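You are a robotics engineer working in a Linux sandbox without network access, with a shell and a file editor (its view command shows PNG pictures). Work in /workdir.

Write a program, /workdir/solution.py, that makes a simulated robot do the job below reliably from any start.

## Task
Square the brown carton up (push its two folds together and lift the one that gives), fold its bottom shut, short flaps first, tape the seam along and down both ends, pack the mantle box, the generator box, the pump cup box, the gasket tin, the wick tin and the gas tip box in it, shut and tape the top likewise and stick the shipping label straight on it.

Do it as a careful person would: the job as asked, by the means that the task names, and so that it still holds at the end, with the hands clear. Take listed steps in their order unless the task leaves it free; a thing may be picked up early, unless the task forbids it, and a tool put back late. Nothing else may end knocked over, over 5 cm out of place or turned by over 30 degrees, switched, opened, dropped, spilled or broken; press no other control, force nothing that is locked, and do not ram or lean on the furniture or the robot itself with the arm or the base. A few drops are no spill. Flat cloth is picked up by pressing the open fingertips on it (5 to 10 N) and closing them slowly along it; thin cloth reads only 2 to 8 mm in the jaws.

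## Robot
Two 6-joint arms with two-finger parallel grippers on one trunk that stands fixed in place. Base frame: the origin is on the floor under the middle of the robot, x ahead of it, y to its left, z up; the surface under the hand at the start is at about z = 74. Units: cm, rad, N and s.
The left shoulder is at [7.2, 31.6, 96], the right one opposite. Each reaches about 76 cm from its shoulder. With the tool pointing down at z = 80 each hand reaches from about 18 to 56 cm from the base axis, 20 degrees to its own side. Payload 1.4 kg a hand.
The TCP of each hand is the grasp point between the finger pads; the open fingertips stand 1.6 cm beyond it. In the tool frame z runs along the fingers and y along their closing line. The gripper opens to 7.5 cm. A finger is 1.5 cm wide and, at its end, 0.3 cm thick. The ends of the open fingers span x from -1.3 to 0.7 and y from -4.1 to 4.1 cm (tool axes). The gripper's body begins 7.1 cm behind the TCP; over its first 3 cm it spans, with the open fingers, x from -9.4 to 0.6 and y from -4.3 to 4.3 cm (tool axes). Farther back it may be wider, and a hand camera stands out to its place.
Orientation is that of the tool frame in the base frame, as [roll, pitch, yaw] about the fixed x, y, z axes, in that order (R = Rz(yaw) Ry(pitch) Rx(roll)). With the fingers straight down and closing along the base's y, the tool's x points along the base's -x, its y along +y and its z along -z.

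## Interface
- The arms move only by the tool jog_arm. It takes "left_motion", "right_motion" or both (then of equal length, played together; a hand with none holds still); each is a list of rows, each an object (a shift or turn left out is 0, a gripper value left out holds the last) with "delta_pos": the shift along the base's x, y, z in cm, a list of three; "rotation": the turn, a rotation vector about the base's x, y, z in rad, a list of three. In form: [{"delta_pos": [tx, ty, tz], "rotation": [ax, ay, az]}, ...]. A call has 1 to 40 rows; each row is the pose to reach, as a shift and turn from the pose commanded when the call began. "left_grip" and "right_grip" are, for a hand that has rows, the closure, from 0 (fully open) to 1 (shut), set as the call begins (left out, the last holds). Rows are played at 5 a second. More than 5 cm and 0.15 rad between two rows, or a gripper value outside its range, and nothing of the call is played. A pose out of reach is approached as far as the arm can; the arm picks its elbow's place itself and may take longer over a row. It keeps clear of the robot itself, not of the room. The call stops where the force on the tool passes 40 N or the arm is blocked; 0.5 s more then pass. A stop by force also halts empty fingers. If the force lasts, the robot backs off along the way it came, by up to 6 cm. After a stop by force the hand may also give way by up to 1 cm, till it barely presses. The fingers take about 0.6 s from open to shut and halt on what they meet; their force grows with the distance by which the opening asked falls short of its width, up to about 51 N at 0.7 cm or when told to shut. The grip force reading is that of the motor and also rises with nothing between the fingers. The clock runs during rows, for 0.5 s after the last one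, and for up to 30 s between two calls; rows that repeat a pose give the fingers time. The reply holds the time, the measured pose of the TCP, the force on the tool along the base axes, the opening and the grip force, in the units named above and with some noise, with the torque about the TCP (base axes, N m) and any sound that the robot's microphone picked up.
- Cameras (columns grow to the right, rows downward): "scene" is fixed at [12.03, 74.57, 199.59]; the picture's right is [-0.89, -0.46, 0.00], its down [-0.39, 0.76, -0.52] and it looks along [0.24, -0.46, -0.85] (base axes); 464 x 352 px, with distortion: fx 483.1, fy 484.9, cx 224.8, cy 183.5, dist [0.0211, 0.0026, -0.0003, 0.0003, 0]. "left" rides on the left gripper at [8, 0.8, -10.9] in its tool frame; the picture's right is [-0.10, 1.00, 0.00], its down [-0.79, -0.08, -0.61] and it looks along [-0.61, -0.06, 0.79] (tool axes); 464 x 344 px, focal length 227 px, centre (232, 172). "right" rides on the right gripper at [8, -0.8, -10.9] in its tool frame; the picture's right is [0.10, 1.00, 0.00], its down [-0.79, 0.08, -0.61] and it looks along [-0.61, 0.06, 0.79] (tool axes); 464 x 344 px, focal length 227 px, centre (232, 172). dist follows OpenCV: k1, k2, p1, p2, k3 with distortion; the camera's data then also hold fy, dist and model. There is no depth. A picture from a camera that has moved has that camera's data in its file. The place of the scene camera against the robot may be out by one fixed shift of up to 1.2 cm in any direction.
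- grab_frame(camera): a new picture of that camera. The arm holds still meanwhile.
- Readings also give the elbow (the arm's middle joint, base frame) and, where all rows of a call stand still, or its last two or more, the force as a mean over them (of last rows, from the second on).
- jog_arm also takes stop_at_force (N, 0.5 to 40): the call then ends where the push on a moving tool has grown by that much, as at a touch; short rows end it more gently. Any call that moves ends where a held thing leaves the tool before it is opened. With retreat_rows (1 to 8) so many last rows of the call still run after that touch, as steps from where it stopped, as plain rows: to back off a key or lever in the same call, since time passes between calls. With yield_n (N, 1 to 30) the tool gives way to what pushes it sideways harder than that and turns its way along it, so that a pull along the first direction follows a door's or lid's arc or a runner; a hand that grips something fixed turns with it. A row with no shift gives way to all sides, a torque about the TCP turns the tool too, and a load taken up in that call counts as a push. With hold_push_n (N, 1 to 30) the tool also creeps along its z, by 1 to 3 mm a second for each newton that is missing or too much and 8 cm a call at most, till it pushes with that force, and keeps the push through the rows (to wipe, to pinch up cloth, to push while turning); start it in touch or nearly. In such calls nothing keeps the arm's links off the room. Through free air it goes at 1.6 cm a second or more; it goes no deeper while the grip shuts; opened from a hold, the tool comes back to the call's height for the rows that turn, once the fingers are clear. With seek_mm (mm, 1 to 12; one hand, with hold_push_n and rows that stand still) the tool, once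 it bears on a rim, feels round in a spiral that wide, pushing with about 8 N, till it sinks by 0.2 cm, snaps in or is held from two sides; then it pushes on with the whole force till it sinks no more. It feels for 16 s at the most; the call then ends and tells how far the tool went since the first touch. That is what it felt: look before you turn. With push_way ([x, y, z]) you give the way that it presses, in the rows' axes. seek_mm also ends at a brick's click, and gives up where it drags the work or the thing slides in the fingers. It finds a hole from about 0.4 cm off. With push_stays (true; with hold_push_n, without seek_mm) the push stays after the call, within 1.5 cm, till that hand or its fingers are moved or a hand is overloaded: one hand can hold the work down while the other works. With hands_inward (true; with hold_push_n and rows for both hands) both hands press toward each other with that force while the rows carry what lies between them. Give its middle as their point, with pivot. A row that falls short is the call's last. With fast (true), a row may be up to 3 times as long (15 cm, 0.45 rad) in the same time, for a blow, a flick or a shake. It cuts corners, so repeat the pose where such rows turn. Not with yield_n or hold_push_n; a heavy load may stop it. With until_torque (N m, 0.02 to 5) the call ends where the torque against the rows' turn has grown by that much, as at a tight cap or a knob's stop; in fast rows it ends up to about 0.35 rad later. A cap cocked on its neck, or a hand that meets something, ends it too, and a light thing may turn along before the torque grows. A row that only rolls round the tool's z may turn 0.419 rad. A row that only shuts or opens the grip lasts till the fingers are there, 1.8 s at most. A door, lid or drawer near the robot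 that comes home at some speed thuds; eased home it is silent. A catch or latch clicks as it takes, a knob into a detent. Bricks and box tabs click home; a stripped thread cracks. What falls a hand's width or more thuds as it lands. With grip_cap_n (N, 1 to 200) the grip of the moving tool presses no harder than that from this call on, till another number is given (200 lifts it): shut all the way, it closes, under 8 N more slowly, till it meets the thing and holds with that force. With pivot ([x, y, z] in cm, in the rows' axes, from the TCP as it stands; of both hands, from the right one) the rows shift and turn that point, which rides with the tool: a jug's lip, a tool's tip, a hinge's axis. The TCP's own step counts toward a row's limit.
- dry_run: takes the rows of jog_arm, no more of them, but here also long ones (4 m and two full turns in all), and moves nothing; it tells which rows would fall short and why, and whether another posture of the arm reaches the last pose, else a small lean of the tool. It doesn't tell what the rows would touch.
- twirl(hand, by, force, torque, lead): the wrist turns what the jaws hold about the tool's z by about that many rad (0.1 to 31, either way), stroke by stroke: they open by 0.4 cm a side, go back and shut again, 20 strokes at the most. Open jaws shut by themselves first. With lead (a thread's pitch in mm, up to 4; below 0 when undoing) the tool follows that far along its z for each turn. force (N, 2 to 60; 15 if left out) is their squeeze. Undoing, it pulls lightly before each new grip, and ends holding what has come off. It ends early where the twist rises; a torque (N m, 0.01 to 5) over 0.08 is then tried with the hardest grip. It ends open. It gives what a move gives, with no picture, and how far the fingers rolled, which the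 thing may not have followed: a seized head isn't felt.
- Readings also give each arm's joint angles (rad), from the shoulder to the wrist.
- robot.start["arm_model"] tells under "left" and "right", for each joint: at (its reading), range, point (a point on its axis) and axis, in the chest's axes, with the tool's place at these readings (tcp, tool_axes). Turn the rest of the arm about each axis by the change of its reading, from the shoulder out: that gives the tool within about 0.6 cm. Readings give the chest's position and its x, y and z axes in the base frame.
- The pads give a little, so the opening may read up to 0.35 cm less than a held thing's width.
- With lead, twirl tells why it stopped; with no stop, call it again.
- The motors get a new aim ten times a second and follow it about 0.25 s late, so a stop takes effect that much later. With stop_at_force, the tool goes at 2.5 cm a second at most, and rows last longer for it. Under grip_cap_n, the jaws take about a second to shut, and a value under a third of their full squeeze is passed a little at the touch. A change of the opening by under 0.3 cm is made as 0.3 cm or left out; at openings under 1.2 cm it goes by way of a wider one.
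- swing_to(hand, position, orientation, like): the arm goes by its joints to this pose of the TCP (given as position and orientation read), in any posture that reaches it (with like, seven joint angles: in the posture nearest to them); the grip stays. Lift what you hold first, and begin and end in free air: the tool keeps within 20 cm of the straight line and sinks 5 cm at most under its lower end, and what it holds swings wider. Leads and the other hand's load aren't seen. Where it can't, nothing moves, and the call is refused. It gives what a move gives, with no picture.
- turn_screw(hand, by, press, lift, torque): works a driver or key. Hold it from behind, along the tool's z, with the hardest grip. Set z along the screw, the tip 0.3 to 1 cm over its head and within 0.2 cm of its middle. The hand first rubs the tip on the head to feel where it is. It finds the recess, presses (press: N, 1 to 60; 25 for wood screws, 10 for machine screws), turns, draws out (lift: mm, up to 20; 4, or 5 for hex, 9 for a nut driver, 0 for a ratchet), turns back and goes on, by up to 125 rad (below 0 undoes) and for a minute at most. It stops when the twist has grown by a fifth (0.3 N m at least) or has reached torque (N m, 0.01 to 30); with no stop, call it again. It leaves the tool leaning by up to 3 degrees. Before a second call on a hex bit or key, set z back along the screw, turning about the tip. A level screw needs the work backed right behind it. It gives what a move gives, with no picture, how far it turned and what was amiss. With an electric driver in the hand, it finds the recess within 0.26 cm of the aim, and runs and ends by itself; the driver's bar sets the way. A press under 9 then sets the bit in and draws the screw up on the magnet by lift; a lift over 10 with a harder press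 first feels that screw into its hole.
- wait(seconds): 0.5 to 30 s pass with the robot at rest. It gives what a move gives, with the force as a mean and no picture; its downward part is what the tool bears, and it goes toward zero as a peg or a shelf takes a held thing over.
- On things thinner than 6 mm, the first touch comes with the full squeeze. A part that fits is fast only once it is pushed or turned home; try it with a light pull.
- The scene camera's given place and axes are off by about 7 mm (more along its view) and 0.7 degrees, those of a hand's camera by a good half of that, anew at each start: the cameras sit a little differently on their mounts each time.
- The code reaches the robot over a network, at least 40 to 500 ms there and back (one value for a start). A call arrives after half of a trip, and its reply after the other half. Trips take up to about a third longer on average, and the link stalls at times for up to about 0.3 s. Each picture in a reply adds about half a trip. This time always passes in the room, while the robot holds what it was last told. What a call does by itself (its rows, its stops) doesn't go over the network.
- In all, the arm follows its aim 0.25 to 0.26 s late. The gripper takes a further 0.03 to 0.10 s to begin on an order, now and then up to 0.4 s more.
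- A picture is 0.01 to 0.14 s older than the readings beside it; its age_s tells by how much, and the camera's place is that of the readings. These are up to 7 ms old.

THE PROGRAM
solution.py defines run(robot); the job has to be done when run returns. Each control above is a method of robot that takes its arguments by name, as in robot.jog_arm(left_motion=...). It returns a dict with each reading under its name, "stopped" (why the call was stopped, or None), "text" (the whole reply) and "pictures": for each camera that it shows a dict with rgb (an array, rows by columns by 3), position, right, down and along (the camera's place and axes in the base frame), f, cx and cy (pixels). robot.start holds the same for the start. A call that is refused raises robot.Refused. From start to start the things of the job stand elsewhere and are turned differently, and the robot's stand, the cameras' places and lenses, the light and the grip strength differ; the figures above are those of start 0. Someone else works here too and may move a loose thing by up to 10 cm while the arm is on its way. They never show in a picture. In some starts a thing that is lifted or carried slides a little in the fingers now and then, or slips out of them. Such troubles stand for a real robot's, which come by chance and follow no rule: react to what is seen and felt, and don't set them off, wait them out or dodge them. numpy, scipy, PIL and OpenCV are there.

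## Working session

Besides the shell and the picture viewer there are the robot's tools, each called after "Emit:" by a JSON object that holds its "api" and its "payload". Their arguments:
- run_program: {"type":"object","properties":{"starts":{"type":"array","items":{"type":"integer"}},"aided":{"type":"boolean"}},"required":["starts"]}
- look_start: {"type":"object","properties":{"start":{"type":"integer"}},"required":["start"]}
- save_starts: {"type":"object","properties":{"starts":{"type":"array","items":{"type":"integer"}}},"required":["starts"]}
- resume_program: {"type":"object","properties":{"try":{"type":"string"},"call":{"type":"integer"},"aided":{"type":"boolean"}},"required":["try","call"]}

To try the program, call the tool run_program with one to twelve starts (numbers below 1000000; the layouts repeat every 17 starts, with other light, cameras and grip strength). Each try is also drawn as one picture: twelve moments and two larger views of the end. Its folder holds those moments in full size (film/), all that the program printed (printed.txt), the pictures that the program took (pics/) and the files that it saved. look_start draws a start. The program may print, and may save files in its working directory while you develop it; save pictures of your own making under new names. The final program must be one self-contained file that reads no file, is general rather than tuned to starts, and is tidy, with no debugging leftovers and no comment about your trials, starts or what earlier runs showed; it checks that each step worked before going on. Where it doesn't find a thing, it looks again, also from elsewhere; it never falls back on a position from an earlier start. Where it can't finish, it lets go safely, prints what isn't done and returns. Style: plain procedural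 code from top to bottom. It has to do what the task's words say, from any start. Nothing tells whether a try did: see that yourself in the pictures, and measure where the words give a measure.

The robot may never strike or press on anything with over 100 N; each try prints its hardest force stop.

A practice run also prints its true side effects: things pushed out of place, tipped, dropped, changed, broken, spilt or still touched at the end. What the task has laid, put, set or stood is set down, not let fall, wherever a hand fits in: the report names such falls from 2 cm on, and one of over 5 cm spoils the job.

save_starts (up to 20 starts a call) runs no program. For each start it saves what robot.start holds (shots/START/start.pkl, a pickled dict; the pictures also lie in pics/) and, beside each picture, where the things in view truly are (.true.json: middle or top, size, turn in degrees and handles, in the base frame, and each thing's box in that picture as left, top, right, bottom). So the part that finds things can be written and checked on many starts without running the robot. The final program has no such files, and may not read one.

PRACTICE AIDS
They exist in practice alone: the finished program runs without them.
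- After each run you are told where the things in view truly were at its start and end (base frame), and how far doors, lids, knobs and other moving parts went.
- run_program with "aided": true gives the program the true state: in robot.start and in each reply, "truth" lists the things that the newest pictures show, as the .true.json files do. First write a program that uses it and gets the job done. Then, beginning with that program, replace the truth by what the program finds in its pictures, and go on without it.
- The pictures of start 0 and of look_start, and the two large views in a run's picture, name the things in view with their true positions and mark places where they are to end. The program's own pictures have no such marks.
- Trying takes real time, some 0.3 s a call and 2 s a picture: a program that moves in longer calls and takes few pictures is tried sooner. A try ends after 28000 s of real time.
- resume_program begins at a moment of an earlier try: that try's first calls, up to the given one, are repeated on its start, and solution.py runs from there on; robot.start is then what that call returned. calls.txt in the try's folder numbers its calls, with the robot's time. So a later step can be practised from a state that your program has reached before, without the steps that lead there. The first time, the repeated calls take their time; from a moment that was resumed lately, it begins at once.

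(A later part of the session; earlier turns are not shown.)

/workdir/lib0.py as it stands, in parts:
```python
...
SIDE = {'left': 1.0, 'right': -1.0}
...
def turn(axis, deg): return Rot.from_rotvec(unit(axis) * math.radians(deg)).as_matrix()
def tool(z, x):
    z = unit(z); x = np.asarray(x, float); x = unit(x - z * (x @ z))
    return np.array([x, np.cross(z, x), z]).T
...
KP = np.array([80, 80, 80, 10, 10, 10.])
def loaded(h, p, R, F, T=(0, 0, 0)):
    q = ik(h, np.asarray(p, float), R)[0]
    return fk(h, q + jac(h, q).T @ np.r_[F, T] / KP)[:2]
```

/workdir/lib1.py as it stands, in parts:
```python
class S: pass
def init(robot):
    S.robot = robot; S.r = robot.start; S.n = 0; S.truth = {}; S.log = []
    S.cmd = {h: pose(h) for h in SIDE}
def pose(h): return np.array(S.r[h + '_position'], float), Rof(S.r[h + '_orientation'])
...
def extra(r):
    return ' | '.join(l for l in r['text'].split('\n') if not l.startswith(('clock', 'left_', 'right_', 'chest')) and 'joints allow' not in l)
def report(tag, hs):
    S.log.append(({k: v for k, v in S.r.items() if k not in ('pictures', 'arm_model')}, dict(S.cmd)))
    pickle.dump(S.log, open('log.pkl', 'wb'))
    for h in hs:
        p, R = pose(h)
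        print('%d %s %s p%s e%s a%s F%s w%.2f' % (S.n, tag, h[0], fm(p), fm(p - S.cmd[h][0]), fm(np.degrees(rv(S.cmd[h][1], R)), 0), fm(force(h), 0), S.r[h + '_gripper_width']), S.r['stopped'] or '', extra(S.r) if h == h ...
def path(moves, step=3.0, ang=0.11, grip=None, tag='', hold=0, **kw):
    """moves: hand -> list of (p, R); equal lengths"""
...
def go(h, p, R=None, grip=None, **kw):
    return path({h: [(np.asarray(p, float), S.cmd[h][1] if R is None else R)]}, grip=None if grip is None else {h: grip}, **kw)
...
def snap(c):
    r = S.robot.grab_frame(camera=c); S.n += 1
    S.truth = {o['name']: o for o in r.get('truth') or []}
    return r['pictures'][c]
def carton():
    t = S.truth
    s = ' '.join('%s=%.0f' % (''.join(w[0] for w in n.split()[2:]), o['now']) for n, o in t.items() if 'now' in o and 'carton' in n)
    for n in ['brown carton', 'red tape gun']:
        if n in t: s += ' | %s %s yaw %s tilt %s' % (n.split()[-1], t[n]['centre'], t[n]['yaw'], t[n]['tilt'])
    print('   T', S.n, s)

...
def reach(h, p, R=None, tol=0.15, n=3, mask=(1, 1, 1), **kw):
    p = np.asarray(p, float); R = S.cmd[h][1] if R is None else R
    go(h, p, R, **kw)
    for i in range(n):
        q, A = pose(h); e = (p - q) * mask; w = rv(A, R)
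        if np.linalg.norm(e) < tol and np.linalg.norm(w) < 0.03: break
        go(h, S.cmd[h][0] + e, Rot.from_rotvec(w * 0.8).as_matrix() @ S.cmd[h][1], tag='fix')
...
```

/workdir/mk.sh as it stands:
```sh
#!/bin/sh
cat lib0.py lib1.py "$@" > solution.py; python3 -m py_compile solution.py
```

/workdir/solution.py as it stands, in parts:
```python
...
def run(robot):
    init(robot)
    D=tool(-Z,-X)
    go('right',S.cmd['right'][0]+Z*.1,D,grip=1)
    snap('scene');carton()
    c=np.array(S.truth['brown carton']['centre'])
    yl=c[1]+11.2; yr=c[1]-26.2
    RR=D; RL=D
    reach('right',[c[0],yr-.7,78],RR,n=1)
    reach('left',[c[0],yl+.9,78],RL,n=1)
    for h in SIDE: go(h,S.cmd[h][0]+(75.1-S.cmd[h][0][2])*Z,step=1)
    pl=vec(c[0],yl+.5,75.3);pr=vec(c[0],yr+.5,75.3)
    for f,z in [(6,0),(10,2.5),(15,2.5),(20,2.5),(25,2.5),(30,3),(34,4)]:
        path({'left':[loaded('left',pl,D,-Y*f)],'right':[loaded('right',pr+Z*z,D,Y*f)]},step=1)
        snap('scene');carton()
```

Emit:
{"api": "resume_program", "payload": {"try": "runs/006_start0", "call": 5, "aided": true}}

```text
start 0: the program ran to its end; ended at 30 s after 22 calls; force stops 0; side effects: or carton left is still touched; picture: runs/008_start0/film.png
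truly, at the start (base frame, cm): brown carton middle [40.6, 9.5, 74.2], turned -90.0 degrees; mantle box middle [56.5, 28.7, 76.7], turned 175.0 degrees; brown carton inside top [36.2, 9.5, 81.8], turned -90.0 degrees; generator box middle [57.2, 50.2, 76.4], turned 175.0 degrees; pump cup box middle [46.0, 29.3, 76.6], turned 179.0 degrees; gasket tin middle [57.6, 39.2, 76.4], turned 175.0 degrees; wick tin middle [46.6, 39.8, 76.8], turned 179.0 degrees; gas tip box middle [46.2, 50.8, 76.5], turned 179.0 degrees; shipping label middle [48.1, -40.1, 82.7], turned -91.0 degrees; brown carton back bottom flap middle [31.8, -5.5, 75.1], turned to 0.0 degrees (shut 90.0, open 0.0); brown carton front bottom flap middle [31.7, 9.5, 74.2], turned to 0.0 degrees (shut 90.0, open 0.0); brown carton left bottom flap middle [32.1, 13.0, 74.8], turned to 0.0 degrees (shut 90.0, open 0.0); brown carton back wall middle [40.7, -5.5, 75.1], turned to 178.0 degrees (shut 90.0, open 0.0); brown carton left wall middle [40.6, 13.0, 74.8], turned to 2.0 degrees (shut 90.0, open 0.0); brown carton back top flap middle [49.6, -5.5, 75.1], turned to 0.0 degrees (shut 90.0, open 0.0); brown carton front top flap middle [49.5, 9.5, 74.2], turned to 0.0 degrees (shut 90.0, open 0.0)
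truly, at the end (base frame, cm): brown carton middle [40.3, 11.2, 74.2], turned -90.0 degrees; mantle box middle [56.5, 28.7, 76.7], turned 175.0 degrees; brown carton inside top [35.8, 11.2, 81.8], turned -90.0 degrees; generator box middle [57.2, 50.2, 76.4], turned 175.0 degrees; pump cup box middle [46.0, 29.3, 76.6], turned 179.0 degrees; gasket tin middle [57.6, 39.2, 76.4], turned 175.0 degrees; wick tin middle [46.6, 39.8, 76.8], turned 179.0 degrees; gas tip box middle [46.2, 50.8, 76.5], turned 179.0 degrees; shipping label middle [48.1, -40.1, 82.7], turned -91.0 degrees; brown carton left wall middle [40.3, 14.7, 74.8], turned to 2.0 degrees (shut 90.0, open 0.0); brown carton back wall middle [40.2, -3.8, 75.1], turned to 178.0 degrees (shut 90.0, open 0.0); brown carton left top flap middle [48.8, 14.6, 74.8], turned to 0.0 degrees (shut 90.0, open 0.0); brown carton left bottom flap middle [31.8, 14.7, 74.8], turned to 0.0 degrees (shut 90.0, open 0.0); brown carton back top flap middle [49.1, -3.9, 75.1], turned to 0.1 degrees (shut 90.0, open 0.0); brown carton front top flap middle [49.2, 11.1, 74.2], turned to 0.0 degrees (shut 90.0, open 0.0); brown carton back bottom flap middle [31.3, -3.8, 75.1], turned to 0.1 degrees (shut 90.0, open 0.0)
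truly, parts that move: brown carton back bottom flap turns from 90 (shut) to 0 (open) degrees: 0 at the start, 0 to 0.1 on the way, 0.1 at the end; brown carton front bottom flap turns from 90 (shut) to 0 (open) degrees: 0 at the start, 0 to 0 on the way, 0 at the end; brown carton left bottom flap turns from 90 (shut) to 0 (open) degrees: 0 at the start, 0 to 0 on the way, 0 at the end; brown carton back wall turns from 90 (shut) to 0 (open) degrees: 178 at the start, 178 to 178 on the way, 178 at the end; brown carton left wall turns from 90 (shut) to 0 (open) degrees: 2 at the start, 2 to 2 on the way, 2 at the end; brown carton back top flap turns from 90 (shut) to 0 (open) degrees: 0 at the start, 0 to 0.1 on the way, 0.1 at the end; brown carton front top flap turns from 90 (shut) to 0 (open) degrees: 0 at the start, 0 to 0.1 on the way, 0 at the end; brown carton left top flap turns from 90 (shut) to 0 (open) degrees: -0 at the start, -0 to -0 on the way, 0 at the end
4 1 0] w0.00  
6 fix l p[40.6 22.8 78.0] e[0.2 0.2 0.1] a[0 -0 0] F[-4 1 1] w0.00  
7  l p[41.1 22.7 75.5] e[0.7 0.0 0.4] a[-0 -1 0] F[-2 0 5] w0.00  
8  r p[41.0 -15.9 76.5] e[0.7 0.3 1.4] a[2 -2 0] F[-2 -1 2] w0.00  
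9  l p[41.2 22.4 75.6] e[0.2 2.7 0.0] a[5 0 0] F[-2 6 3] w0.00  
9  r p[41.2 -14.0 76.5] e[-0.0 -2.2 0.8] a[-3 0 -0] F[-1 -5 1] w0.00  
   T 10 lw=2 ltf=-0 bw=178 lbf=-0 ftf=0 btf=0 | carton [40.6, 11.9, 74.2] yaw -89.0 tilt 0 | gun [47.6, -24.6, 78.1] yaw -1.0 tilt 0
11  l p[41.2 22.2 75.6] e[0.0 4.4 -0.3] a[9 1 1] F[-2 10 1] w0.00  
11  r p[41.0 -13.9 77.6] e[-0.5 -4.1 -1.1] a[-8 2 -0] F[-1 -8 -2] w0.00  
   T 12 lw=2 ltf=-0 bw=178 lbf=-0 ftf=0 btf=0 | carton [40.5, 11.9, 74.5] yaw -89.0 tilt 2 | gun [47.6, -24.6, 78.1] yaw -1.0 tilt 0
13  l p[41.2 22.1 75.6] e[-0.1 6.6 -0.8] a[14 1 1] F[-3 14 2] w0.00  
13  r p[41.0 -13.7 77.8] e[-0.8 -6.5 -1.5] a[-13 3 -1] F[1 -12 -2] w0.00  
   T 14 lw=2 ltf=-0 bw=178 lbf=-0 ftf=0 btf=0 | carton [40.5, 11.9, 74.6] yaw -89.0 tilt 2 | gun [47.6, -24.6, 78.1] yaw -1.0 tilt 0
15  l p[41.2 21.9 75.6] e[-0.0 8.6 -1.4] a[19 1 2] F[-3 19 1] w0.00  
15  r p[40.9 -13.5 78.0] e[-0.9 -8.8 -2.3] a[-18 3 -2] F[0 -18 -0] w0.00  
   T 16 lw=2 ltf=-0 bw=178 lbf=-0 ftf=0 btf=0 | carton [40.5, 11.9, 74.6] yaw -90.0 tilt 2 | gun [47.6, -24.6, 78.1] yaw -1.0 tilt 0
17  l p[41.2 21.7 75.6] e[0.1 10.7 -2.1] a[23 0 2] F[-6 24 3] w0.00  
17  r p[40.9 -13.4 78.0] e[-0.9 -11.1 -3.3] a[-23 3 -3] F[2 -22 -2] w0.00  
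   T 18 lw=2 ltf=-0 bw=178 lbf=-0 ftf=0 btf=0 | carton [40.5, 11.9, 74.6] yaw -90.0 tilt 2 | gun [47.6, -24.6, 78.1] yaw -1.0 tilt 0
19  l p[41.2 21.6 75.6] e[0.3 12.7 -3.0] a[28 -0 3] F[-3 27 2] w0.00  
19  r p[40.9 -13.2 78.2] e[-0.6 -13.2 -4.8] a[-28 3 -4] F[-3 -28 -1] w0.00  
   T 20 lw=2 ltf=-0 bw=178 lbf=-0 ftf=0 btf=0 | carton [40.5, 11.9, 74.7] yaw -90.0 tilt 3 | gun [47.6, -24.6, 78.1] yaw -1.0 tilt 0
21  l p[41.0 22.5 75.6] e[0.3 15.3 -3.8] a[35 -1 2] F[1 0 0] w0.00 stopped in row 3 (left hand): the arm was blocked (hand on something outside); the commanded pose is now the measured one 
21  r p[40.5 -13.9 79.2] e[-0.7 -15.7 -5.8] a[-36 3 -4] F[-1 -0 -0] w0.00 stopped in row 3 (left hand): the arm was blocked (hand on something outside); the commanded pose is now the measured one stops so far: 1 | stopped in row 3 (left hand): the arm was blocked (hand on something outside); the commanded pose is now the measured one
   T 22 lw=2 bw=178 ltf=0 lbf=0 btf=0 ftf=0 bbf=0 | carton [40.3, 11.3, 74.2] yaw -90.0 tilt 0
```

```bash
cd /workdir
cat > e2.py <<'EOF'
def run(robot):
    init(robot)
    D=tool(-Z,-X)
    go('right',[27,-20,92],D,grip=1)
    go('left',[30,26,92],D,grip=1)
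    for (ll,zl,lr,zr,who,f) in [(30,.3,30,.85,'right',20),(30,0,0,0,'left',20),(30,.3,30,.85,'left',20)]:
        snap('right');carton()
        o=S.truth['brown carton']; c=np.array(o['centre']);c[2]=74
        u=turn(Z,o['yaw'])@X; n=np.cross(Z,u)
        B=tool(-Z,-n)
        R={'left':turn(n,-ll)@B,'right':turn(n,lr)@B}
        fold={'left':c-11*u,'right':c+26*u}; inw={'left':u,'right':-u}; zt={'left':zl,'right':zr}
        P={}
        for h in SIDE:
            tip=fold[h]-inw[h]*1.5
            p=tip-1.5*R[h][:,2]
            go(h,p+Z*4,R[h],tag='#')
            go(h,p-Z*1.0,step=1,tag='#')
            z0=pose(h)[0][2]
            p[2]=z0+zt[h]
            reach(h,p,tol=.07,n=4,mask=(0,0,1),tag='#')
            print(h,'z0',z0,'now',pose(h)[0][2])
            P[h]=S.cmd[h][0]+inw[h]*1.3
        for ff,z in [(3,0),(f,0),(f,3)]:
            path({h:[loaded(h,P[h]+Z*z*(h==who),R[h],inw[h]*ff)] for h in SIDE},step=1)
            if ff>3: snap('right');carton()
        path({h:[loaded(h,P[h],R[h],inw[h]*3),(P[h]-inw[h]*2,R[h]),(P[h]-inw[h]*2+Z*8,R[h])] for h in SIDE},step=1.5,tag='#')
        go('right',[33,-10,92],D,tag='#')
EOF
python3 - <<'EOF'
s=open('/workdir/lib1.py').read()
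s=s.replace("    for h in hs:\n        p, R = pose(h)\n        print(","    if tag in ('#', 'fix') and not S.r['stopped'] and not extra(S.r): return\n    for h in hs:\n        p, R = pose(h)\n        print(")
s=s.replace("and 'joints allow' not in l","and 'joints allow' not in l and 'stops so far' not in l and not l.startswith('stopped')")
open('/workdir/lib1.py','w').write(s)
EOF
./mk.sh e2.py
```

```text
(no output)
```

Emit:
{"api": "run_program", "payload": {"starts": [3], "aided": true}}

```text
start 3: the program crashed; ended at 4 s after 3 calls; force stops 0; side effects: none; picture: runs/009_start3/film.png
truly, at the start (base frame, cm): mantle box middle [52.8, 36.8, 76.7], turned -110.0 degrees; brown carton inside top [35.7, 4.9, 81.8], turned -106.0 degrees; generator box middle [32.2, 42.9, 76.4], turned -110.0 degrees; pump cup box middle [49.6, 26.8, 76.6], turned -106.0 degrees; gasket tin middle [43.0, 40.5, 76.4], turned -110.0 degrees; wick tin middle [39.6, 30.0, 76.8], turned -106.0 degrees; gas tip box middle [28.8, 32.5, 76.5], turned -105.0 degrees; shipping label middle [39.0, -53.0, 82.7], turned -90.0 degrees; brown carton back bottom flap middle [27.4, -8.3, 75.1], turned to 0.0 degrees (shut 90.0, open 0.0); brown carton front bottom flap middle [31.4, 6.1, 74.2], turned to 0.0 degrees (shut 90.0, open 0.0); brown carton back wall middle [36.0, -10.7, 75.1], turned to 178.0 degrees (shut 90.0, open 0.0); brown carton left bottom flap middle [32.8, 9.4, 74.8], turned to 0.0 degrees (shut 90.0, open 0.0); brown carton left wall middle [40.9, 7.1, 74.8], turned to 2.0 degrees (shut 90.0, open 0.0); brown carton back top flap middle [44.5, -13.1, 75.1], turned to 0.0 degrees (shut 90.0, open 0.0); order board middle [40.8, 35.4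, 74.6], turned -108.0 degrees; brown carton front top flap middle [48.6, 1.4, 74.2], turned to 0.0 degrees (shut 90.0, open 0.0)
truly, at the end (base frame, cm): mantle box middle [52.8, 36.8, 76.7], turned -110.0 degrees; brown carton inside top [35.7, 4.9, 81.8], turned -106.0 degrees; generator box middle [32.2, 42.9, 76.4], turned -110.0 degrees; pump cup box middle [49.6, 26.8, 76.6], turned -106.0 degrees; gasket tin middle [43.0, 40.5, 76.4], turned -110.0 degrees; wick tin middle [39.6, 30.0, 76.8], turned -106.0 degrees; gas tip box middle [28.8, 32.5, 76.5], turned -105.0 degrees; shipping label middle [39.0, -53.0, 82.7], turned -90.0 degrees; brown carton right bottom flap middle [26.9, -11.8, 74.4], turned to -0.0 degrees (shut 90.0, open 0.0); brown carton back bottom flap middle [27.4, -8.3, 75.1], turned to 0.0 degrees (shut 90.0, open 0.0); brown carton back wall middle [36.0, -10.7, 75.1], turned to 178.0 degrees (shut 90.0, open 0.0); order board middle [40.8, 35.4, 74.6], turned -108.0 degrees; brown carton left bottom flap middle [32.8, 9.4, 74.8], turned to 0.0 degrees (shut 90.0, open 0.0); brown carton back top flap middle [44.5, -13.1, 75.1], turned to 0.0 degrees (shut 90.0, open 0.0); red tape gun middle [38.4, -37.5, 78.1], turned 0.0 degrees; brown carton front bottom flap middle [31.4, 6.1, 74.2], turned to 0.0 degrees (shut 90.0, open 0.0)
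truly, parts that move: brown carton back bottom flap turns from 90 (shut) to 0 (open) degrees: 0 at the start, 0 to 0 on the way, 0 at the end; brown carton front bottom flap turns from 90 (shut) to 0 (open) degrees: 0 at the start, 0 to 0 on the way, 0 at the end; brown carton back wall turns from 90 (shut) to 0 (open) degrees: 178 at the start, 178 to 178 on the way, 178 at the end; brown carton left bottom flap turns from 90 (shut) to 0 (open) degrees: 0 at the start, 0 to 0 on the way, 0 at the end; brown carton left wall turns from 90 (shut) to 0 (open) degrees: 2 at the start, 2 to 2 on the way, 2 at the end; brown carton back top flap turns from 90 (shut) to 0 (open) degrees: 0 at the start, 0 to 0 on the way, 0 at the end; brown carton front top flap turns from 90 (shut) to 0 (open) degrees: 0 at the start, 0 to 0 on the way, 0 at the end; brown carton right bottom flap turns from 90 (shut) to 0 (open) degrees: -0 at the start, -0 to -0 on the way, -0 at the end
1  r p[26.9 -20.0 91.9] e[-0.1 0.0 -0.1] a[-1 0 -0] F[5 3 1] w0.00  
2  l p[30.0 26.1 92.4] e[0.0 0.1 0.4] a[-0 -1 -0] F[1 1 3] w0.00  
   T 3 rbf=-0 bbf=0 bw=178 lbf=0 btf=0 fbf=0 | gun [38.4, -37.5, 78.1] yaw 0.0 tilt 0
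Traceback (most recent call last):
  File "solution.py", line 140, in run
    o=S.truth['brown carton']; c=np.array(o['centre']);c[2]=74
      ~~~~~~~^^^^^^^^^^^^^^^^
KeyError: 'brown carton'
```

```bash
cd /workdir; python3 - <<'EOF'
s=open('/workdir/e2.py').read()
s=s.replace("""o=S.truth['brown carton']; c=np.array(o['centre']);c[2]=74
        u=turn(Z,o['yaw'])@X; n=np.cross(Z,u)""","""o=S.truth['brown carton inside']; c=np.array(o['top']);c[2]=74
        u=turn(Z,o['yaw'])@X; n=np.cross(Z,u); c+=4.45*n""").replace("    for (ll","    for (ll").replace("        snap('right');carton()\n        o=","        snap('scene');carton()\n        o=")
open('/workdir/e2.py','w').write(s)
EOF
./mk.sh e2.py
```

```text
(no output)
```

Emit:
{"api": "run_program", "payload": {"starts": [3], "aided": true}}

```text
start 3: the program ran to its end; ended at 79 s after 57 calls; force stops 0; side effects: none; picture: runs/010_start3/film.png
truly, at the start (base frame, cm): mantle box middle [52.8, 36.8, 76.7], turned -110.0 degrees; brown carton inside top [35.7, 4.9, 81.8], turned -106.0 degrees; generator box middle [32.2, 42.9, 76.4], turned -110.0 degrees; pump cup box middle [49.6, 26.8, 76.6], turned -106.0 degrees; gasket tin middle [43.0, 40.5, 76.4], turned -110.0 degrees; wick tin middle [39.6, 30.0, 76.8], turned -106.0 degrees; gas tip box middle [28.8, 32.5, 76.5], turned -105.0 degrees; shipping label middle [39.0, -53.0, 82.7], turned -90.0 degrees; brown carton back bottom flap middle [27.4, -8.3, 75.1], turned to 0.0 degrees (shut 90.0, open 0.0); brown carton front bottom flap middle [31.4, 6.1, 74.2], turned to 0.0 degrees (shut 90.0, open 0.0); brown carton back wall middle [36.0, -10.7, 75.1], turned to 178.0 degrees (shut 90.0, open 0.0); brown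 carton left bottom flap middle [32.8, 9.4, 74.8], turned to 0.0 degrees (shut 90.0, open 0.0); brown carton left wall middle [40.9, 7.1, 74.8], turned to 2.0 degrees (shut 90.0, open 0.0); brown carton back top flap middle [44.5, -13.1, 75.1], turned to 0.0 degrees (shut 90.0, open 0.0); order board middle [40.8, 35.4, 74.6], turned -108.0 degrees; brown carton front top flap middle [48.6, 1.4, 74.2], turned to 0.0 degrees (shut 90.0, open 0.0)
truly, at the end (base frame, cm): mantle box middle [52.8, 36.8, 76.7], turned -110.0 degrees; brown carton inside top [33.9, -0.7, 81.8], turned -102.0 degrees; generator box middle [32.2, 42.9, 76.4], turned -110.0 degrees; pump cup box middle [49.6, 26.8, 76.6], turned -106.0 degrees; gasket tin middle [43.0, 40.5, 76.4], turned -110.0 degrees; wick tin middle [39.6, 30.0, 76.8], turned -106.0 degrees; gas tip box middle [28.8, 32.5, 76.5], turned -105.0 degrees; shipping label middle [39.0, -53.0, 82.7], turned -90.0 degrees; brown carton left wall middle [39.0, 1.8, 74.8], turned to 2.0 degrees (shut 90.0, open 0.0); brown carton left top flap middle [47.3, 0.0, 74.8], turned to 0.0 degrees (shut 90.0, open 0.0); brown carton left bottom flap middle [30.7, 3.6, 74.8], turned to 0.0 degrees (shut 90.0, open 0.0); brown carton back wall middle [35.1, -16.3, 75.1], turned to 178.0 degrees (shut 90.0, open 0.0); brown carton back bottom flap middle [26.4, -14.4, 75.1], turned to 0.0 degrees (shut 90.0, open 0.0); brown carton front top flap middle [46.9, -3.6, 74.2], turned to -0.0 degrees (shut 90.0, open 0.0); brown carton front bottom flap middle [29.5, 0.2, 74.2], turned to -0.0 degrees (shut 90.0, open 0.0); brown carton back top flap middle [43.7, -18.2, 75.1], turned to 0.0 degrees (shut 90.0, open 0.0)
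truly, parts that move: brown carton back bottom flap turns from 90 (shut) to 0 (open) degrees: 0 at the start, 0 to 0 on the way, 0 at the end; brown carton front bottom flap turns from 90 (shut) to 0 (open) degrees: 0 at the start, 0 to 0 on the way, -0 at the end; brown carton back wall turns from 90 (shut) to 0 (open) degrees: 178 at the start, 178 to 178 on the way, 178 at the end; brown carton left bottom flap turns from 90 (shut) to 0 (open) degrees: 0 at the start, 0 to 0 on the way, 0 at the end; brown carton left wall turns from 90 (shut) to 0 (open) degrees: 2 at the start, 2 to 2 on the way, 2 at the end; brown carton back top flap turns from 90 (shut) to 0 (open) degrees: 0 at the start, 0 to 0 on the way, 0 at the end; brown carton front top flap turns from 90 (shut) to 0 (open) degrees: 0 at the start, 0 to 0 on the way, -0 at the end; brown carton left top flap turns from 90 (shut) to 0 (open) degrees: 0 at the start, 0 to 0 on the way, 0 at the end
1  r p[26.9 -20.0 91.9] e[-0.1 0.0 -0.1] a[-1 0 -0] F[5 3 1] w0.00  
2  l p[30.0 26.1 92.4] e[0.0 0.1 0.4] a[-0 -1 -0] F[1 1 3] w0.00  
   T 3 bbf=0 bw=178 lbf=0 btf=0 fbf=0 lw=2 | gun [38.4, -37.5, 78.1] yaw 0.0 tilt 0
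left z0 75.49 now 75.72
right z0 76.0 now 76.81
15  l p[42.5 14.4 75.9] e[-0.2 0.4 -0.7] a[1 0 0] F[5 1 -2] w0.00  
15  r p[32.7 -21.7 77.0] e[-0.2 -0.3 -0.3] a[-1 1 0] F[-0 0 -1] w0.00  
16  l p[39.6 8.2 78.7] e[0.1 0.3 -0.5] a[1 -0 0] F[6 -0 -2] w0.00  
16  r p[34.2 -17.4 80.1] e[-0.5 -0.3 -0.5] a[-1 1 0] F[-0 -1 -2] w0.00  
   T 17 lw=2 rw=2 bw=178 lbf=0 rbf=0 rtf=0 ltf=0 bbf=0
18  l p[39.6 8.1 78.7] e[0.1 0.3 -0.5] a[1 -0 0] F[4 -0 -1] w0.00  
18  r p[34.3 -17.4 82.8] e[-0.3 -0.3 -0.7] a[-1 0 0] F[-1 0 -3] w0.00  
   T 19 lw=2 lbf=0 rw=2 bw=178 ltf=0 fbf=-0 rtf=0 btf=0
   T 22 lw=2 ltf=0 bw=178 lbf=0 bbf=0 rw=2 ftf=-0
left z0 75.48 now 75.55
right z0 75.38 now 75.44
32  l p[41.7 12.0 75.6] e[0.3 0.9 -0.3] a[1 -0 0] F[5 2 0] w0.00  
32  r p[32.8 -24.9 75.4] e[-0.6 -1.3 0.2] a[-2 1 -0] F[-2 -5 3] w0.00  
33  l p[41.5 11.6 75.7] e[2.8 6.5 -3.0] a[13 -6 2] F[0 18 1] w0.00  
33  r p[33.2 -24.6 75.5] e[-4.1 -7.9 -2.0] a[-19 8 -1] F[-7 -20 2] w0.00  
   T 34 rw=2 lw=2 bw=178 rbf=0 ltf=0 lbf=0 btf=0 bbf=0
35  l p[41.2 11.7 78.1] e[2.5 6.6 -3.6] a[14 -6 2] F[6 18 -2] w0.00  
35  r p[33.2 -24.6 75.5] e[-4.1 -7.8 -2.0] a[-19 8 -1] F[-7 -20 2] w0.00  
   T 36 lw=2 bw=178 rbf=0 ltf=0 lbf=0 btf=0 bbf=0 ftf=0
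   T 39 lw=2 lbf=0 ltf=0 bw=178 bbf=0 fbf=0 ftf=0 rbf=0
left z0 75.48 now 75.74
right z0 76.58 now 77.5
51  l p[41.5 11.5 75.8] e[-0.0 0.5 -0.6] a[1 0 0] F[5 -1 -2] w0.00  
51  r p[32.7 -25.1 77.8] e[0.0 -0.3 -0.0] a[-1 -0 0] F[0 -0 1] w0.00  
52  l p[38.0 9.3 77.0] e[-0.8 4.3 -2.2] a[11 2 0] F[5 11 -3] w0.00  
52  r p[33.2 -20.5 80.5] e[-0.3 -0.2 -0.2] a[-1 1 -0] F[1 -1 -1] w0.00  
   T 53 bw=178 lw=2 btf=0 bbf=0 ltf=0 lbf=0 ftf=0 fbf=0
54  l p[37.3 9.1 79.4] e[-1.4 4.1 -2.8] a[11 4 0] F[-3 11 -2] w0.00  
54  r p[33.2 -20.5 80.5] e[-0.3 -0.2 -0.2] a[-1 1 -0] F[-1 -1 -1] w0.00  
   T 55 bw=178 lw=2 btf=0 bbf=0 ltf=0 lbf=0 ftf=0 fbf=0
```

```bash
cd /workdir; cat >> lib1.py <<'EOF'
def flat(cam='scene'):
    snap(cam);carton()
    o=S.truth['brown carton inside']; c=np.array(o['top']);c[2]=74
    u=turn(Z,o['yaw'])@X; n=np.cross(Z,u)
    return c+4.45*n,u,n
EOF
cat > e2.py <<'EOF'
def run(robot):
    init(robot)
    D=tool(-Z,-X)
    c,u,n=flat()
    go('left',[30,26,92],D,grip=1,tag='#')
    m=c+7.5*u
    path({'right':[(m+Z*6,D),(m+Z*1.3,D)]},grip={'right':1},tag='#')
    go('right',m+Z*1.3-u*6,step=.7,tag='#')
    go('right',m+Z*8-u*6,tag='#')
    go('right',[27,-25,92],D,tag='#')
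    for (ll,zl,lr,zr,who,f) in [(20,.1,20,.6,'right',25)]:
        c,u,n=flat()
        B=tool(-Z,-n)
        R={'left':turn(n,-ll)@B,'right':turn(n,lr)@B}
        fold={'left':c-11*u,'right':c+26*u}; inw={'left':u,'right':-u}; zt={'left':zl,'right':zr}
        P={}
        for h in SIDE:
            tip=fold[h]-inw[h]*1.5
            p=tip-1.5*R[h][:,2]
            go(h,p+Z*4,R[h],tag='#')
            go(h,p-Z*1.0,step=1,tag='#')
            z0=pose(h)[0][2]
            p[2]=z0+zt[h]
            reach(h,p,tol=.07,n=4,mask=(0,0,1),tag='#')
            print(h,'z0',z0,'now',pose(h)[0][2])
            P[h]=S.cmd[h][0]+inw[h]*1.3
            P[h][2]=p[2]
        for ff,z in [(3,0),(6,0),(12,0),(f,0),(f,1.5),(f,3)]:
            path({h:[loaded(h,P[h]+Z*z*(h==who),R[h],inw[h]*ff)] for h in SIDE},step=1)
            if ff>6: snap('right');carton()
        snap('left')
EOF
./mk.sh e2.py
```

```text
(no output)
```

Emit:
{"api": "run_program", "payload": {"starts": [3], "aided": true}}

```text
start 3: the program ran to its end; ended at 32 s after 25 calls; force stops 1, the hardest at 40 N; side effects: none; picture: runs/011_start3/film.png
truly, at the start (base frame, cm): mantle box middle [52.8, 36.8, 76.7], turned -110.0 degrees; brown carton inside top [35.7, 4.9, 81.8], turned -106.0 degrees; generator box middle [32.2, 42.9, 76.4], turned -110.0 degrees; pump cup box middle [49.6, 26.8, 76.6], turned -106.0 degrees; gasket tin middle [43.0, 40.5, 76.4], turned -110.0 degrees; wick tin middle [39.6, 30.0, 76.8], turned -106.0 degrees; gas tip box middle [28.8, 32.5, 76.5], turned -105.0 degrees; shipping label middle [39.0, -53.0, 82.7], turned -90.0 degrees; brown carton back bottom flap middle [27.4, -8.3, 75.1], turned to 0.0 degrees (shut 90.0, open 0.0);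 brown carton front bottom flap middle [31.4, 6.1, 74.2], turned to 0.0 degrees (shut 90.0, open 0.0); brown carton back wall middle [36.0, -10.7, 75.1], turned to 178.0 degrees (shut 90.0, open 0.0); brown carton left bottom flap middle [32.8, 9.4, 74.8], turned to 0.0 degrees (shut 90.0, open 0.0); brown carton left wall middle [40.9, 7.1, 74.8], turned to 2.0 degrees (shut 90.0, open 0.0); brown carton back top flap middle [44.5, -13.1, 75.1], turned to 0.0 degrees (shut 90.0, open 0.0); order board middle [40.8, 35.4, 74.6], turned -108.0 degrees; brown carton front top flap middle [48.6, 1.4, 74.2], turned to 0.0 degrees (shut 90.0, open 0.0)
truly, at the end (base frame, cm): brown carton middle [39.8, 3.2, 74.2], turned -103.0 degrees; mantle box middle [52.8, 36.8, 76.7], turned -110.0 degrees; brown carton inside top [35.5, 4.2, 81.8], turned -103.0 degrees; generator box middle [32.2, 42.9, 76.4], turned -110.0 degrees; pump cup box middle [49.6, 26.8, 76.6], turned -106.0 degrees; gasket tin middle [43.0, 40.5, 76.4], turned -110.0 degrees; wick tin middle [39.6, 30.0, 76.8], turned -106.0 degrees; shipping label middle [39.0, -53.0, 82.7], turned -90.0 degrees; brown carton left wall middle [40.6, 6.6, 74.8], turned to 2.0 degrees (shut 90.0, open 0.0); brown carton left bottom flap middle [32.4, 8.6, 74.8], turned to 0.0 degrees (shut 90.0, open 0.0); brown carton back wall middle [36.3, -11.4, 75.1], turned to 178.0 degrees (shut 90.0, open 0.0); brown carton left top flap middle [48.9, 4.6, 74.8], turned to 0.0 degrees (shut 90.0, open 0.0); brown carton front bottom flap middle [31.2, 5.2, 74.2], turned to 0.1 degrees (shut 90.0, open 0.0); brown carton back top flap middle [45.0, -13.5, 75.1], turned to 0.0 degrees (shut 90.0, open 0.0); brown carton front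 top flap middle [48.4, 1.1, 74.2], turned to 0.1 degrees (shut 90.0, open 0.0); brown carton back bottom flap middle [27.7, -9.3, 75.1], turned to 0.0 degrees (shut 90.0, open 0.0)
truly, parts that move: brown carton back bottom flap turns from 90 (shut) to 0 (open) degrees: 0 at the start, 0 to 0 on the way, 0 at the end; brown carton front bottom flap turns from 90 (shut) to 0 (open) degrees: 0 at the start, 0 to 0.1 on the way, 0.1 at the end; brown carton back wall turns from 90 (shut) to 0 (open) degrees: 178 at the start, 178 to 178 on the way, 178 at the end; brown carton left bottom flap turns from 90 (shut) to 0 (open) degrees: 0 at the start, 0 to 0 on the way, 0 at the end; brown carton left wall turns from 90 (shut) to 0 (open) degrees: 2 at the start, 2 to 2 on the way, 2 at the end; brown carton back top flap turns from 90 (shut) to 0 (open) degrees: 0 at the start, 0 to 0 on the way, 0 at the end; brown carton front top flap turns from 90 (shut) to 0 (open) degrees: 0 at the start, 0 to 0.1 on the way, 0.1 at the end; brown carton left top flap turns from 90 (shut) to 0 (open) degrees: 0 at the start, 0 to 0 on the way, 0 at the end
   T 1 bbf=0 fbf=0 bw=178 lbf=0 lw=2 btf=0 ftf=0
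   T 7 lbf=0 fbf=0 lw=2 bbf=0 bw=178 | gun [38.4, -37.5, 78.1] yaw 0.0 tilt 0
left z0 75.59 now 75.64
12 # r p[34.7 -18.9 75.4] e[0.6 0.2 1.0] a[0 -1 1] F[2 -0 0] w0.00 stopped in row 5 (right hand): the force on the tool passed its limit at 40 N (the readings are from after the stop); the commanded pose is now the measured one 
right z0 75.36 now 75.98
15  l p[44.4 18.6 75.6] e[0.6 0.6 -0.3] a[2 -1 0] F[2 2 -0] w0.00  
15  r p[34.8 -17.8 76.3] e[-0.4 -1.0 -0.1] a[-2 0 -0] F[-2 -2 1] w0.00  
16  l p[44.0 17.1 75.9] e[0.6 0.4 -0.3] a[2 -2 -0] F[3 0 1] w0.00  
16  r p[35.6 -16.4 76.9] e[-0.3 -0.7 -0.1] a[-2 0 -0] F[2 1 -1] w0.00  
17  l p[42.9 14.5 76.8] e[0.7 0.3 -0.2] a[1 -1 0] F[3 0 -1] w0.00  
17  r p[36.6 -14.3 77.8] e[-0.6 -0.8 -0.5] a[-2 1 -0] F[-4 -1 0] w0.00  
   T 18 bw=178 lw=2 btf=0 bbf=0 ltf=0 lbf=0 ftf=0 fbf=0
19  l p[40.2 9.5 78.8] e[0.7 0.2 -0.3] a[1 -1 0] F[-2 -0 1] w0.00  
19  r p[38.5 -10.0 80.8] e[-0.5 -0.8 -1.0] a[-2 1 -1] F[-1 0 -1] w0.00  
   T 20 lw=2 bw=178 lbf=0 btf=0 ltf=0 fbf=0 bbf=0 ftf=0
21  l p[40.2 9.4 78.8] e[0.7 0.2 -0.2] a[1 -2 0] F[1 0 -0] w0.00  
21  r p[38.5 -10.0 82.2] e[-0.4 -0.7 -1.1] a[-2 1 -1] F[2 0 -4] w0.00  
   T 22 lw=2 bw=178 lbf=0 btf=0 ltf=0 fbf=0 ftf=0 bbf=0
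23  l p[40.2 9.4 78.8] e[0.6 0.2 -0.2] a[1 -1 0] F[1 0 -0] w0.00  
23  r p[38.3 -9.9 83.6] e[-0.4 -0.6 -1.1] a[-1 1 -0] F[0 0 -2] w0.00  
   T 24 lw=2 lbf=0 bw=178 ltf=0 fbf=0 btf=0 ftf=0 bbf=0
```

```bash
cd /workdir; cat > e2.py <<'EOF'
def run(robot):
    init(robot)
    D=tool(-Z,-X)
    c,u,n=flat()
    B=tool(-Z,-n)
    path({'left':[(c-7*u+Z*6,B),(c-7*u+Z*3,B)]},tag='#')
    go('left',c-7*u+Z*.3,step=.4)
    m=c+18*u
    path({'right':[(m+14.5*n+Z*8,B),(m+14.5*n+Z*3,B)]},tag='#')
    go('right',m+14.5*n+Z*1.0,step=.4)
    go('right',m+12*n+Z*1.2,step=.4)
    for a in [20,40,60,80,95]:
        r=math.radians(a)
        go('right',m+(5.1+.7+6*math.cos(r)-.6*math.sin(r))*n+Z*(1+1.5+6*math.sin(r)),step=.5)
        snap('right');carton()
    go('right',S.cmd['right'][0]+5*n+Z*2,step=1)
    snap('right');carton()
    S.robot.wait(seconds=10)
    snap('right');carton()
EOF
./mk.sh e2.py
```

```text
(no output)
```

Emit:
{"api": "resume_program", "payload": {"try": "runs/011_start3", "call": 6, "aided": true}}

```text
start 3: the program ran to its end; ended at 47 s after 20 calls; force stops 0; side effects: or carton left is still touched; picture: runs/012_start3/film.png
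truly, at the start (base frame, cm): mantle box middle [52.8, 36.8, 76.7], turned -110.0 degrees; brown carton inside top [35.7, 4.9, 81.8], turned -106.0 degrees; generator box middle [32.2, 42.9, 76.4], turned -110.0 degrees; pump cup box middle [49.6, 26.8, 76.6], turned -106.0 degrees; gasket tin middle [43.0, 40.5, 76.4], turned -110.0 degrees; wick tin middle [39.6, 30.0, 76.8], turned -106.0 degrees; gas tip box middle [28.8, 32.5, 76.5], turned -105.0 degrees; shipping label middle [39.0, -53.0, 82.7], turned -90.0 degrees; brown carton back bottom flap middle [27.4, -8.3, 75.1], turned to 0.0 degrees (shut 90.0, open 0.0); brown carton front bottom flap middle [31.4, 6.1, 74.2], turned to 0.0 degrees (shut 90.0, open 0.0); brown carton back wall middle [36.0, -10.7, 75.1], turned to 178.0 degrees (shut 90.0, open 0.0); brown carton left bottom flap middle [32.8, 9.4, 74.8], turned to 0.0 degrees (shut 90.0, open 0.0); brown carton left wall middle [40.9, 7.1, 74.8], turned to 2.0 degrees (shut 90.0, open 0.0); brown carton back top flap middle [44.5, -13.1, 75.1], turned to 0.0 degrees (shut 90.0, open 0.0); order board middle [40.8, 35.4, 74.6], turned -108.0 degrees; brown carton front top flap middle [48.6, 1.4, 74.2], turned to 0.0 degrees (shut 90.0, open 0.0)
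truly, at the end (base frame, cm): mantle box middle [52.8, 36.8, 76.7], turned -110.0 degrees; brown carton inside top [36.8, 9.3, 81.8], turned -107.0 degrees; generator box middle [32.2, 42.9, 76.4], turned -110.0 degrees; pump cup box middle [49.6, 26.8, 76.6], turned -106.0 degrees; gasket tin middle [43.0, 40.5, 76.4], turned -110.0 degrees; wick tin middle [39.6, 30.0, 76.8], turned -106.0 degrees; gas tip box middle [28.8, 32.5, 76.5], turned -105.0 degrees; shipping label middle [39.0, -53.0, 82.7], turned -90.0 degrees; brown carton left wall middle [42.1, 11.3, 74.8], turned to 2.0 degrees (shut 90.0, open 0.0); brown carton left top flap middle [50.2, 8.8, 74.8], turned to 0.0 degrees (shut 90.0, open 0.0); brown carton left bottom flap middle [33.9, 13.9, 74.8], turned to 0.0 degrees (shut 90.0, open 0.0); brown carton back top flap middle [45.1, -9.0, 75.2], turned to -1.1 degrees (shut 90.0, open 0.0); brown carton front top flap middle [49.5, 5.4, 74.2], turned to 0.1 degrees (shut 90.0, open 0.0); brown carton front bottom flap middle [32.5, 10.6, 74.2], turned to 0.1 degrees (shut 90.0, open 0.0); brown carton back wall middle [36.6, -6.3, 75.1], turned to 178.0 degrees (shut 90.0, open 0.0); order board middle [40.8, 35.4, 74.6], turned -108.0 degrees
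truly, parts that move: brown carton back bottom flap turns from 90 (shut) to 0 (open) degrees: 0 at the start, 0 to 0 on the way, 0 at the end; brown carton front bottom flap turns from 90 (shut) to 0 (open) degrees: 0 at the start, 0 to 0.1 on the way, 0.1 at the end; brown carton back wall turns from 90 (shut) to 0 (open) degrees: 178 at the start, 178 to 178 on the way, 178 at the end; brown carton left bottom flap turns from 90 (shut) to 0 (open) degrees: 0 at the start, 0 to 0 on the way, 0 at the end; brown carton left wall turns from 90 (shut) to 0 (open) degrees: 2 at the start, 2 to 2 on the way, 2 at the end; brown carton back top flap turns from 90 (shut) to 0 (open) degrees: 0 at the start, -1.1 to 0 on the way, -1.1 at the end; brown carton front top flap turns from 90 (shut) to 0 (open) degrees: 0 at the start, 0 to 0.1 on the way, 0.1 at the end; brown carton left top flap turns from 90 (shut) to 0 (open) degrees: 0 at the start, 0 to 0 on the way, 0 at the end
   T 1 lbf=0 fbf=0 lw=2 bbf=0 bw=178 | gun [38.4, -37.5, 78.1] yaw 0.0 tilt 0
3  l p[43.7 14.7 76.4] e[0.5 -0.0 2.1] a[0 -0 1] F[0 1 10] w0.00  
5  r p[50.8 -13.5 75.9] e[0.1 -0.3 0.9] a[0 -1 0] F[-1 -0 1] w0.00  
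6  r p[49.8 -13.1 75.6] e[1.5 -0.6 0.4] a[0 -3 -0] F[10 1 2] w0.00  
7  r p[47.6 -12.9 77.9] e[-0.0 -0.6 -0.7] a[-0 -0 1] F[6 3 -2] w0.00  
   T 8 lw=2 btf=-1 ltf=0 lbf=0 ftf=0 fbf=0 bw=178
9  r p[46.3 -12.5 79.8] e[-0.1 -0.5 -0.6] a[-0 0 1] F[5 3 -2] w0.00  
   T 10 lw=2 btf=-1 ltf=0 lbf=0 ftf=0 fbf=0 bw=178 bbf=0
11  r p[44.5 -12.2 81.2] e[-0.2 -0.6 -0.5] a[-0 1 0] F[6 2 -2] w0.00  
   T 12 lw=2 btf=-1 ltf=0 lbf=0 ftf=0 fbf=0 bw=178 bbf=0
13  r p[42.6 -11.7 81.9] e[-0.2 -0.6 -0.5] a[-0 1 0] F[6 1 -2] w0.00  
   T 14 lw=2 btf=-1 ltf=0 lbf=0 bw=178 ftf=0 fbf=0 bbf=0
15  r p[41.1 -11.1 82.0] e[-0.2 -0.5 -0.5] a[-0 1 0] F[5 1 -1] w0.00  
   T 16 lw=2 btf=-1 ltf=0 lbf=0 bw=178 ftf=0 fbf=0 bbf=0
17  r p[45.7 -12.1 84.8] e[-0.3 -0.1 0.3] a[0 -1 0] F[-11 -4 -1] w0.00  
   T 18 lw=2 ltf=0 lbf=0 btf=-1 ftf=0 fbf=0 bw=178
   T 19 lw=2 ltf=0 lbf=0 btf=-1 ftf=0 fbf=0 bw=178
```

```bash
cd /workdir; cat > e2.py <<'EOF'
def run(robot):
    init(robot)
    c,u,n=flat()
    B=tool(-Z,-n)
    k=c-1*u-2*n
    path({'left':[(k+Z*6,B),(k+Z*3,B)]},tag='#')
    go('left',*loaded('left',k+Z*2.4,B,-15*Z),step=.4)
    m=c+13*u
    R=tool(-Z+.85*n,u)
    def at(nn,z): return m+nn*n+Z*z-1.5*R[:,2]
    path({'right':[(at(-14.5,8),R),(at(-14.5,2.5),R)]},tag='#')
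    go('right',at(-14.5,-.3),step=.4)
    go('right',*loaded('right',at(-12.5,-.2),R,5*n),step=.4)
    snap('right')
    for a in [10,25,45,65,90]:
        r=math.radians(a)
        go('right',*loaded('right',at(-5.1-7*math.cos(r),1+7*math.sin(r)),R,4*n*math.cos(r)),step=.5)
        snap('right');carton()
    go('right',S.cmd['right'][0]-5*n+Z*2,step=1)
    snap('right');carton()
    S.robot.wait(seconds=10)
    snap('right');carton()
EOF
./mk.sh e2.py
```

```text
(no output)
```

Emit:
{"api": "resume_program", "payload": {"try": "runs/011_start3", "call": 6, "aided": true}}

```text
start 3: the program ran to its end; ended at 47 s after 21 calls; force stops 0; side effects: or carton left is still touched; picture: runs/013_start3/film.png
truly, at the start (base frame, cm): mantle box middle [52.8, 36.8, 76.7], turned -110.0 degrees; brown carton inside top [35.7, 4.9, 81.8], turned -106.0 degrees; generator box middle [32.2, 42.9, 76.4], turned -110.0 degrees; pump cup box middle [49.6, 26.8, 76.6], turned -106.0 degrees; gasket tin middle [43.0, 40.5, 76.4], turned -110.0 degrees; wick tin middle [39.6, 30.0, 76.8], turned -106.0 degrees; gas tip box middle [28.8, 32.5, 76.5], turned -105.0 degrees; shipping label middle [39.0, -53.0, 82.7], turned -90.0 degrees; brown carton back bottom flap middle [27.4, -8.3, 75.1], turned to 0.0 degrees (shut 90.0, open 0.0); brown carton front bottom flap middle [31.4, 6.1, 74.2], turned to 0.0 degrees (shut 90.0, open 0.0); brown carton back wall middle [36.0, -10.7, 75.1], turned to 178.0 degrees (shut 90.0, open 0.0); brown carton left bottom flap middle [32.8, 9.4, 74.8], turned to 0.0 degrees (shut 90.0, open 0.0); brown carton left wall middle [40.9, 7.1, 74.8], turned to 2.0 degrees (shut 90.0, open 0.0); brown carton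 back top flap middle [44.5, -13.1, 75.1], turned to 0.0 degrees (shut 90.0, open 0.0); order board middle [40.8, 35.4, 74.6], turned -108.0 degrees; brown carton front top flap middle [48.6, 1.4, 74.2], turned to 0.0 degrees (shut 90.0, open 0.0)
truly, at the end (base frame, cm): mantle box middle [52.8, 36.8, 76.7], turned -110.0 degrees; brown carton inside top [37.1, 9.1, 81.8], turned -105.0 degrees; generator box middle [32.2, 42.9, 76.4], turned -110.0 degrees; gasket tin middle [43.0, 40.5, 76.4], turned -110.0 degrees; wick tin middle [39.6, 30.0, 76.8], turned -106.0 degrees; gas tip box middle [28.8, 32.5, 76.5], turned -105.0 degrees; shipping label middle [39.0, -53.0, 82.7], turned -90.0 degrees; brown carton left wall middle [42.3, 11.3, 74.8], turned to 2.0 degrees (shut 90.0, open 0.0); brown carton left bottom flap middle [34.1, 13.5, 74.8], turned to 0.0 degrees (shut 90.0, open 0.0); brown carton front bottom flap middle [32.8, 10.2, 74.2], turned to 0.1 degrees (shut 90.0, open 0.0); brown carton back bottom flap middle [28.9, -4.2, 75.1], turned to 0.0 degrees (shut 90.0, open 0.0); brown carton left top flap middle [50.5, 9.1, 74.8], turned to 0.0 degrees (shut 90.0, open 0.0); brown carton front top flap middle [49.9, 5.6, 74.2], turned to 0.1 degrees (shut 90.0, open 0.0); brown carton back wall middle [37.4, -6.6, 75.1], turned to 178.0 degrees (shut 90.0, open 0.0); brown carton back top flap middle [46.0, -8.9, 75.1], turned to 0.0 degrees (shut 90.0, open 0.0); order board middle [40.8, 35.4, 74.6], turned -108.0 degrees
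truly, parts that move: brown carton back bottom flap turns from 90 (shut) to 0 (open) degrees: 0 at the start, 0 to 0 on the way, 0 at the end; brown carton front bottom flap turns from 90 (shut) to 0 (open) degrees: 0 at the start, 0 to 0.1 on the way, 0.1 at the end; brown carton back wall turns from 90 (shut) to 0 (open) degrees: 178 at the start, 178 to 178 on the way, 178 at the end; brown carton left bottom flap turns from 90 (shut) to 0 (open) degrees: 0 at the start, 0 to 0 on the way, 0 at the end; brown carton left wall turns from 90 (shut) to 0 (open) degrees: 2 at the start, 2 to 2 on the way, 2 at the end; brown carton back top flap turns from 90 (shut) to 0 (open) degrees: 0 at the start, 0 to 0 on the way, 0 at the end; brown carton front top flap turns from 90 (shut) to 0 (open) degrees: 0 at the start, 0 to 0.1 on the way, 0.1 at the end; brown carton left top flap turns from 90 (shut) to 0 (open) degrees: 0 at the start, 0 to 0 on the way, 0 at the end
   T 1 lbf=0 fbf=0 lw=2 bbf=0 bw=178 | gun [38.4, -37.5, 78.1] yaw 0.0 tilt 0
3  l p[40.1 9.4 76.6] e[1.3 -0.9 3.6] a[-2 -1 0] F[-3 2 16] w0.00  
4 # r p[22.8 -1.3 83.5] e[-0.3 -0.7 5.8] a[1 1 -2] F[1 1 1] w0.00  right hand out of reach, approached as far as the arm can: row 14 (row 14: the arm would meet the robot's body; short by 0.5 cm and 0.017 rad)
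5  r p[22.8 -1.3 83.4] e[-0.3 -0.7 8.6] a[-0 0 0] F[0 -2 0] w0.00  right hand out of reach, approached as far as the arm can: row 1 (row 1: the arm would meet the robot's body; short by 0.4 cm and 0.0 rad)
6  r p[22.8 -1.3 83.4] e[-3.6 0.5 7.7] a[2 5 -1] F[-0 -2 0] w0.00  right hand out of reach, approached as far as the arm can: row 1 (row 1: the arm would meet the robot's body; short by 0.4 cm and 0.0 rad)
8  r p[22.8 -1.2 83.4] e[-3.8 0.5 5.5] a[2 4 -2] F[0 -2 1] w0.00  right hand out of reach, approached as far as the arm can: row 1 (row 1: the arm would meet the robot's body; short by 0.5 cm and 0.0 rad)
   T 9 lw=2 lbf=0 fbf=0 bbf=0 ltf=0 ftf=0 bw=178 btf=0
10  r p[26.9 -1.2 79.9] e[-0.2 0.6 0.3] a[1 0 0] F[-2 -2 2] w0.00  
   T 11 lw=2 bbf=0 lbf=0 fbf=0 ltf=0 ftf=0 bw=178 btf=0
12  r p[28.0 -1.8 80.9] e[-0.2 0.3 -0.6] a[-0 -0 1] F[-1 0 -2] w0.00  
   T 13 lw=2 bbf=0 lbf=0 fbf=0 ltf=0 ftf=0 bw=178 btf=0
14  r p[29.7 -2.6 82.1] e[-0.1 -0.2 -0.7] a[-1 -1 0] F[1 -0 -2] w0.00  
   T 15 lw=2 bbf=0 lbf=0 fbf=0 bw=178 ltf=0 ftf=0 btf=0
16  r p[31.9 -3.2 82.4] e[-0.3 -0.2 -0.7] a[-2 -0 0] F[-2 0 -1] w0.00  
   T 17 lw=2 bbf=0 lbf=0 fbf=0 bw=178 ltf=0 ftf=0 btf=0
18  r p[27.3 -2.0 84.2] e[-0.1 -0.2 -0.9] a[-2 0 1] F[1 0 -2] w0.00  
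   T 19 lw=2 lbf=0 fbf=0 bbf=0 ltf=0 ftf=0 bw=178 btf=0
   T 20 lw=2 lbf=0 fbf=0 bbf=0 ltf=0 ftf=0 bw=178 btf=0
```

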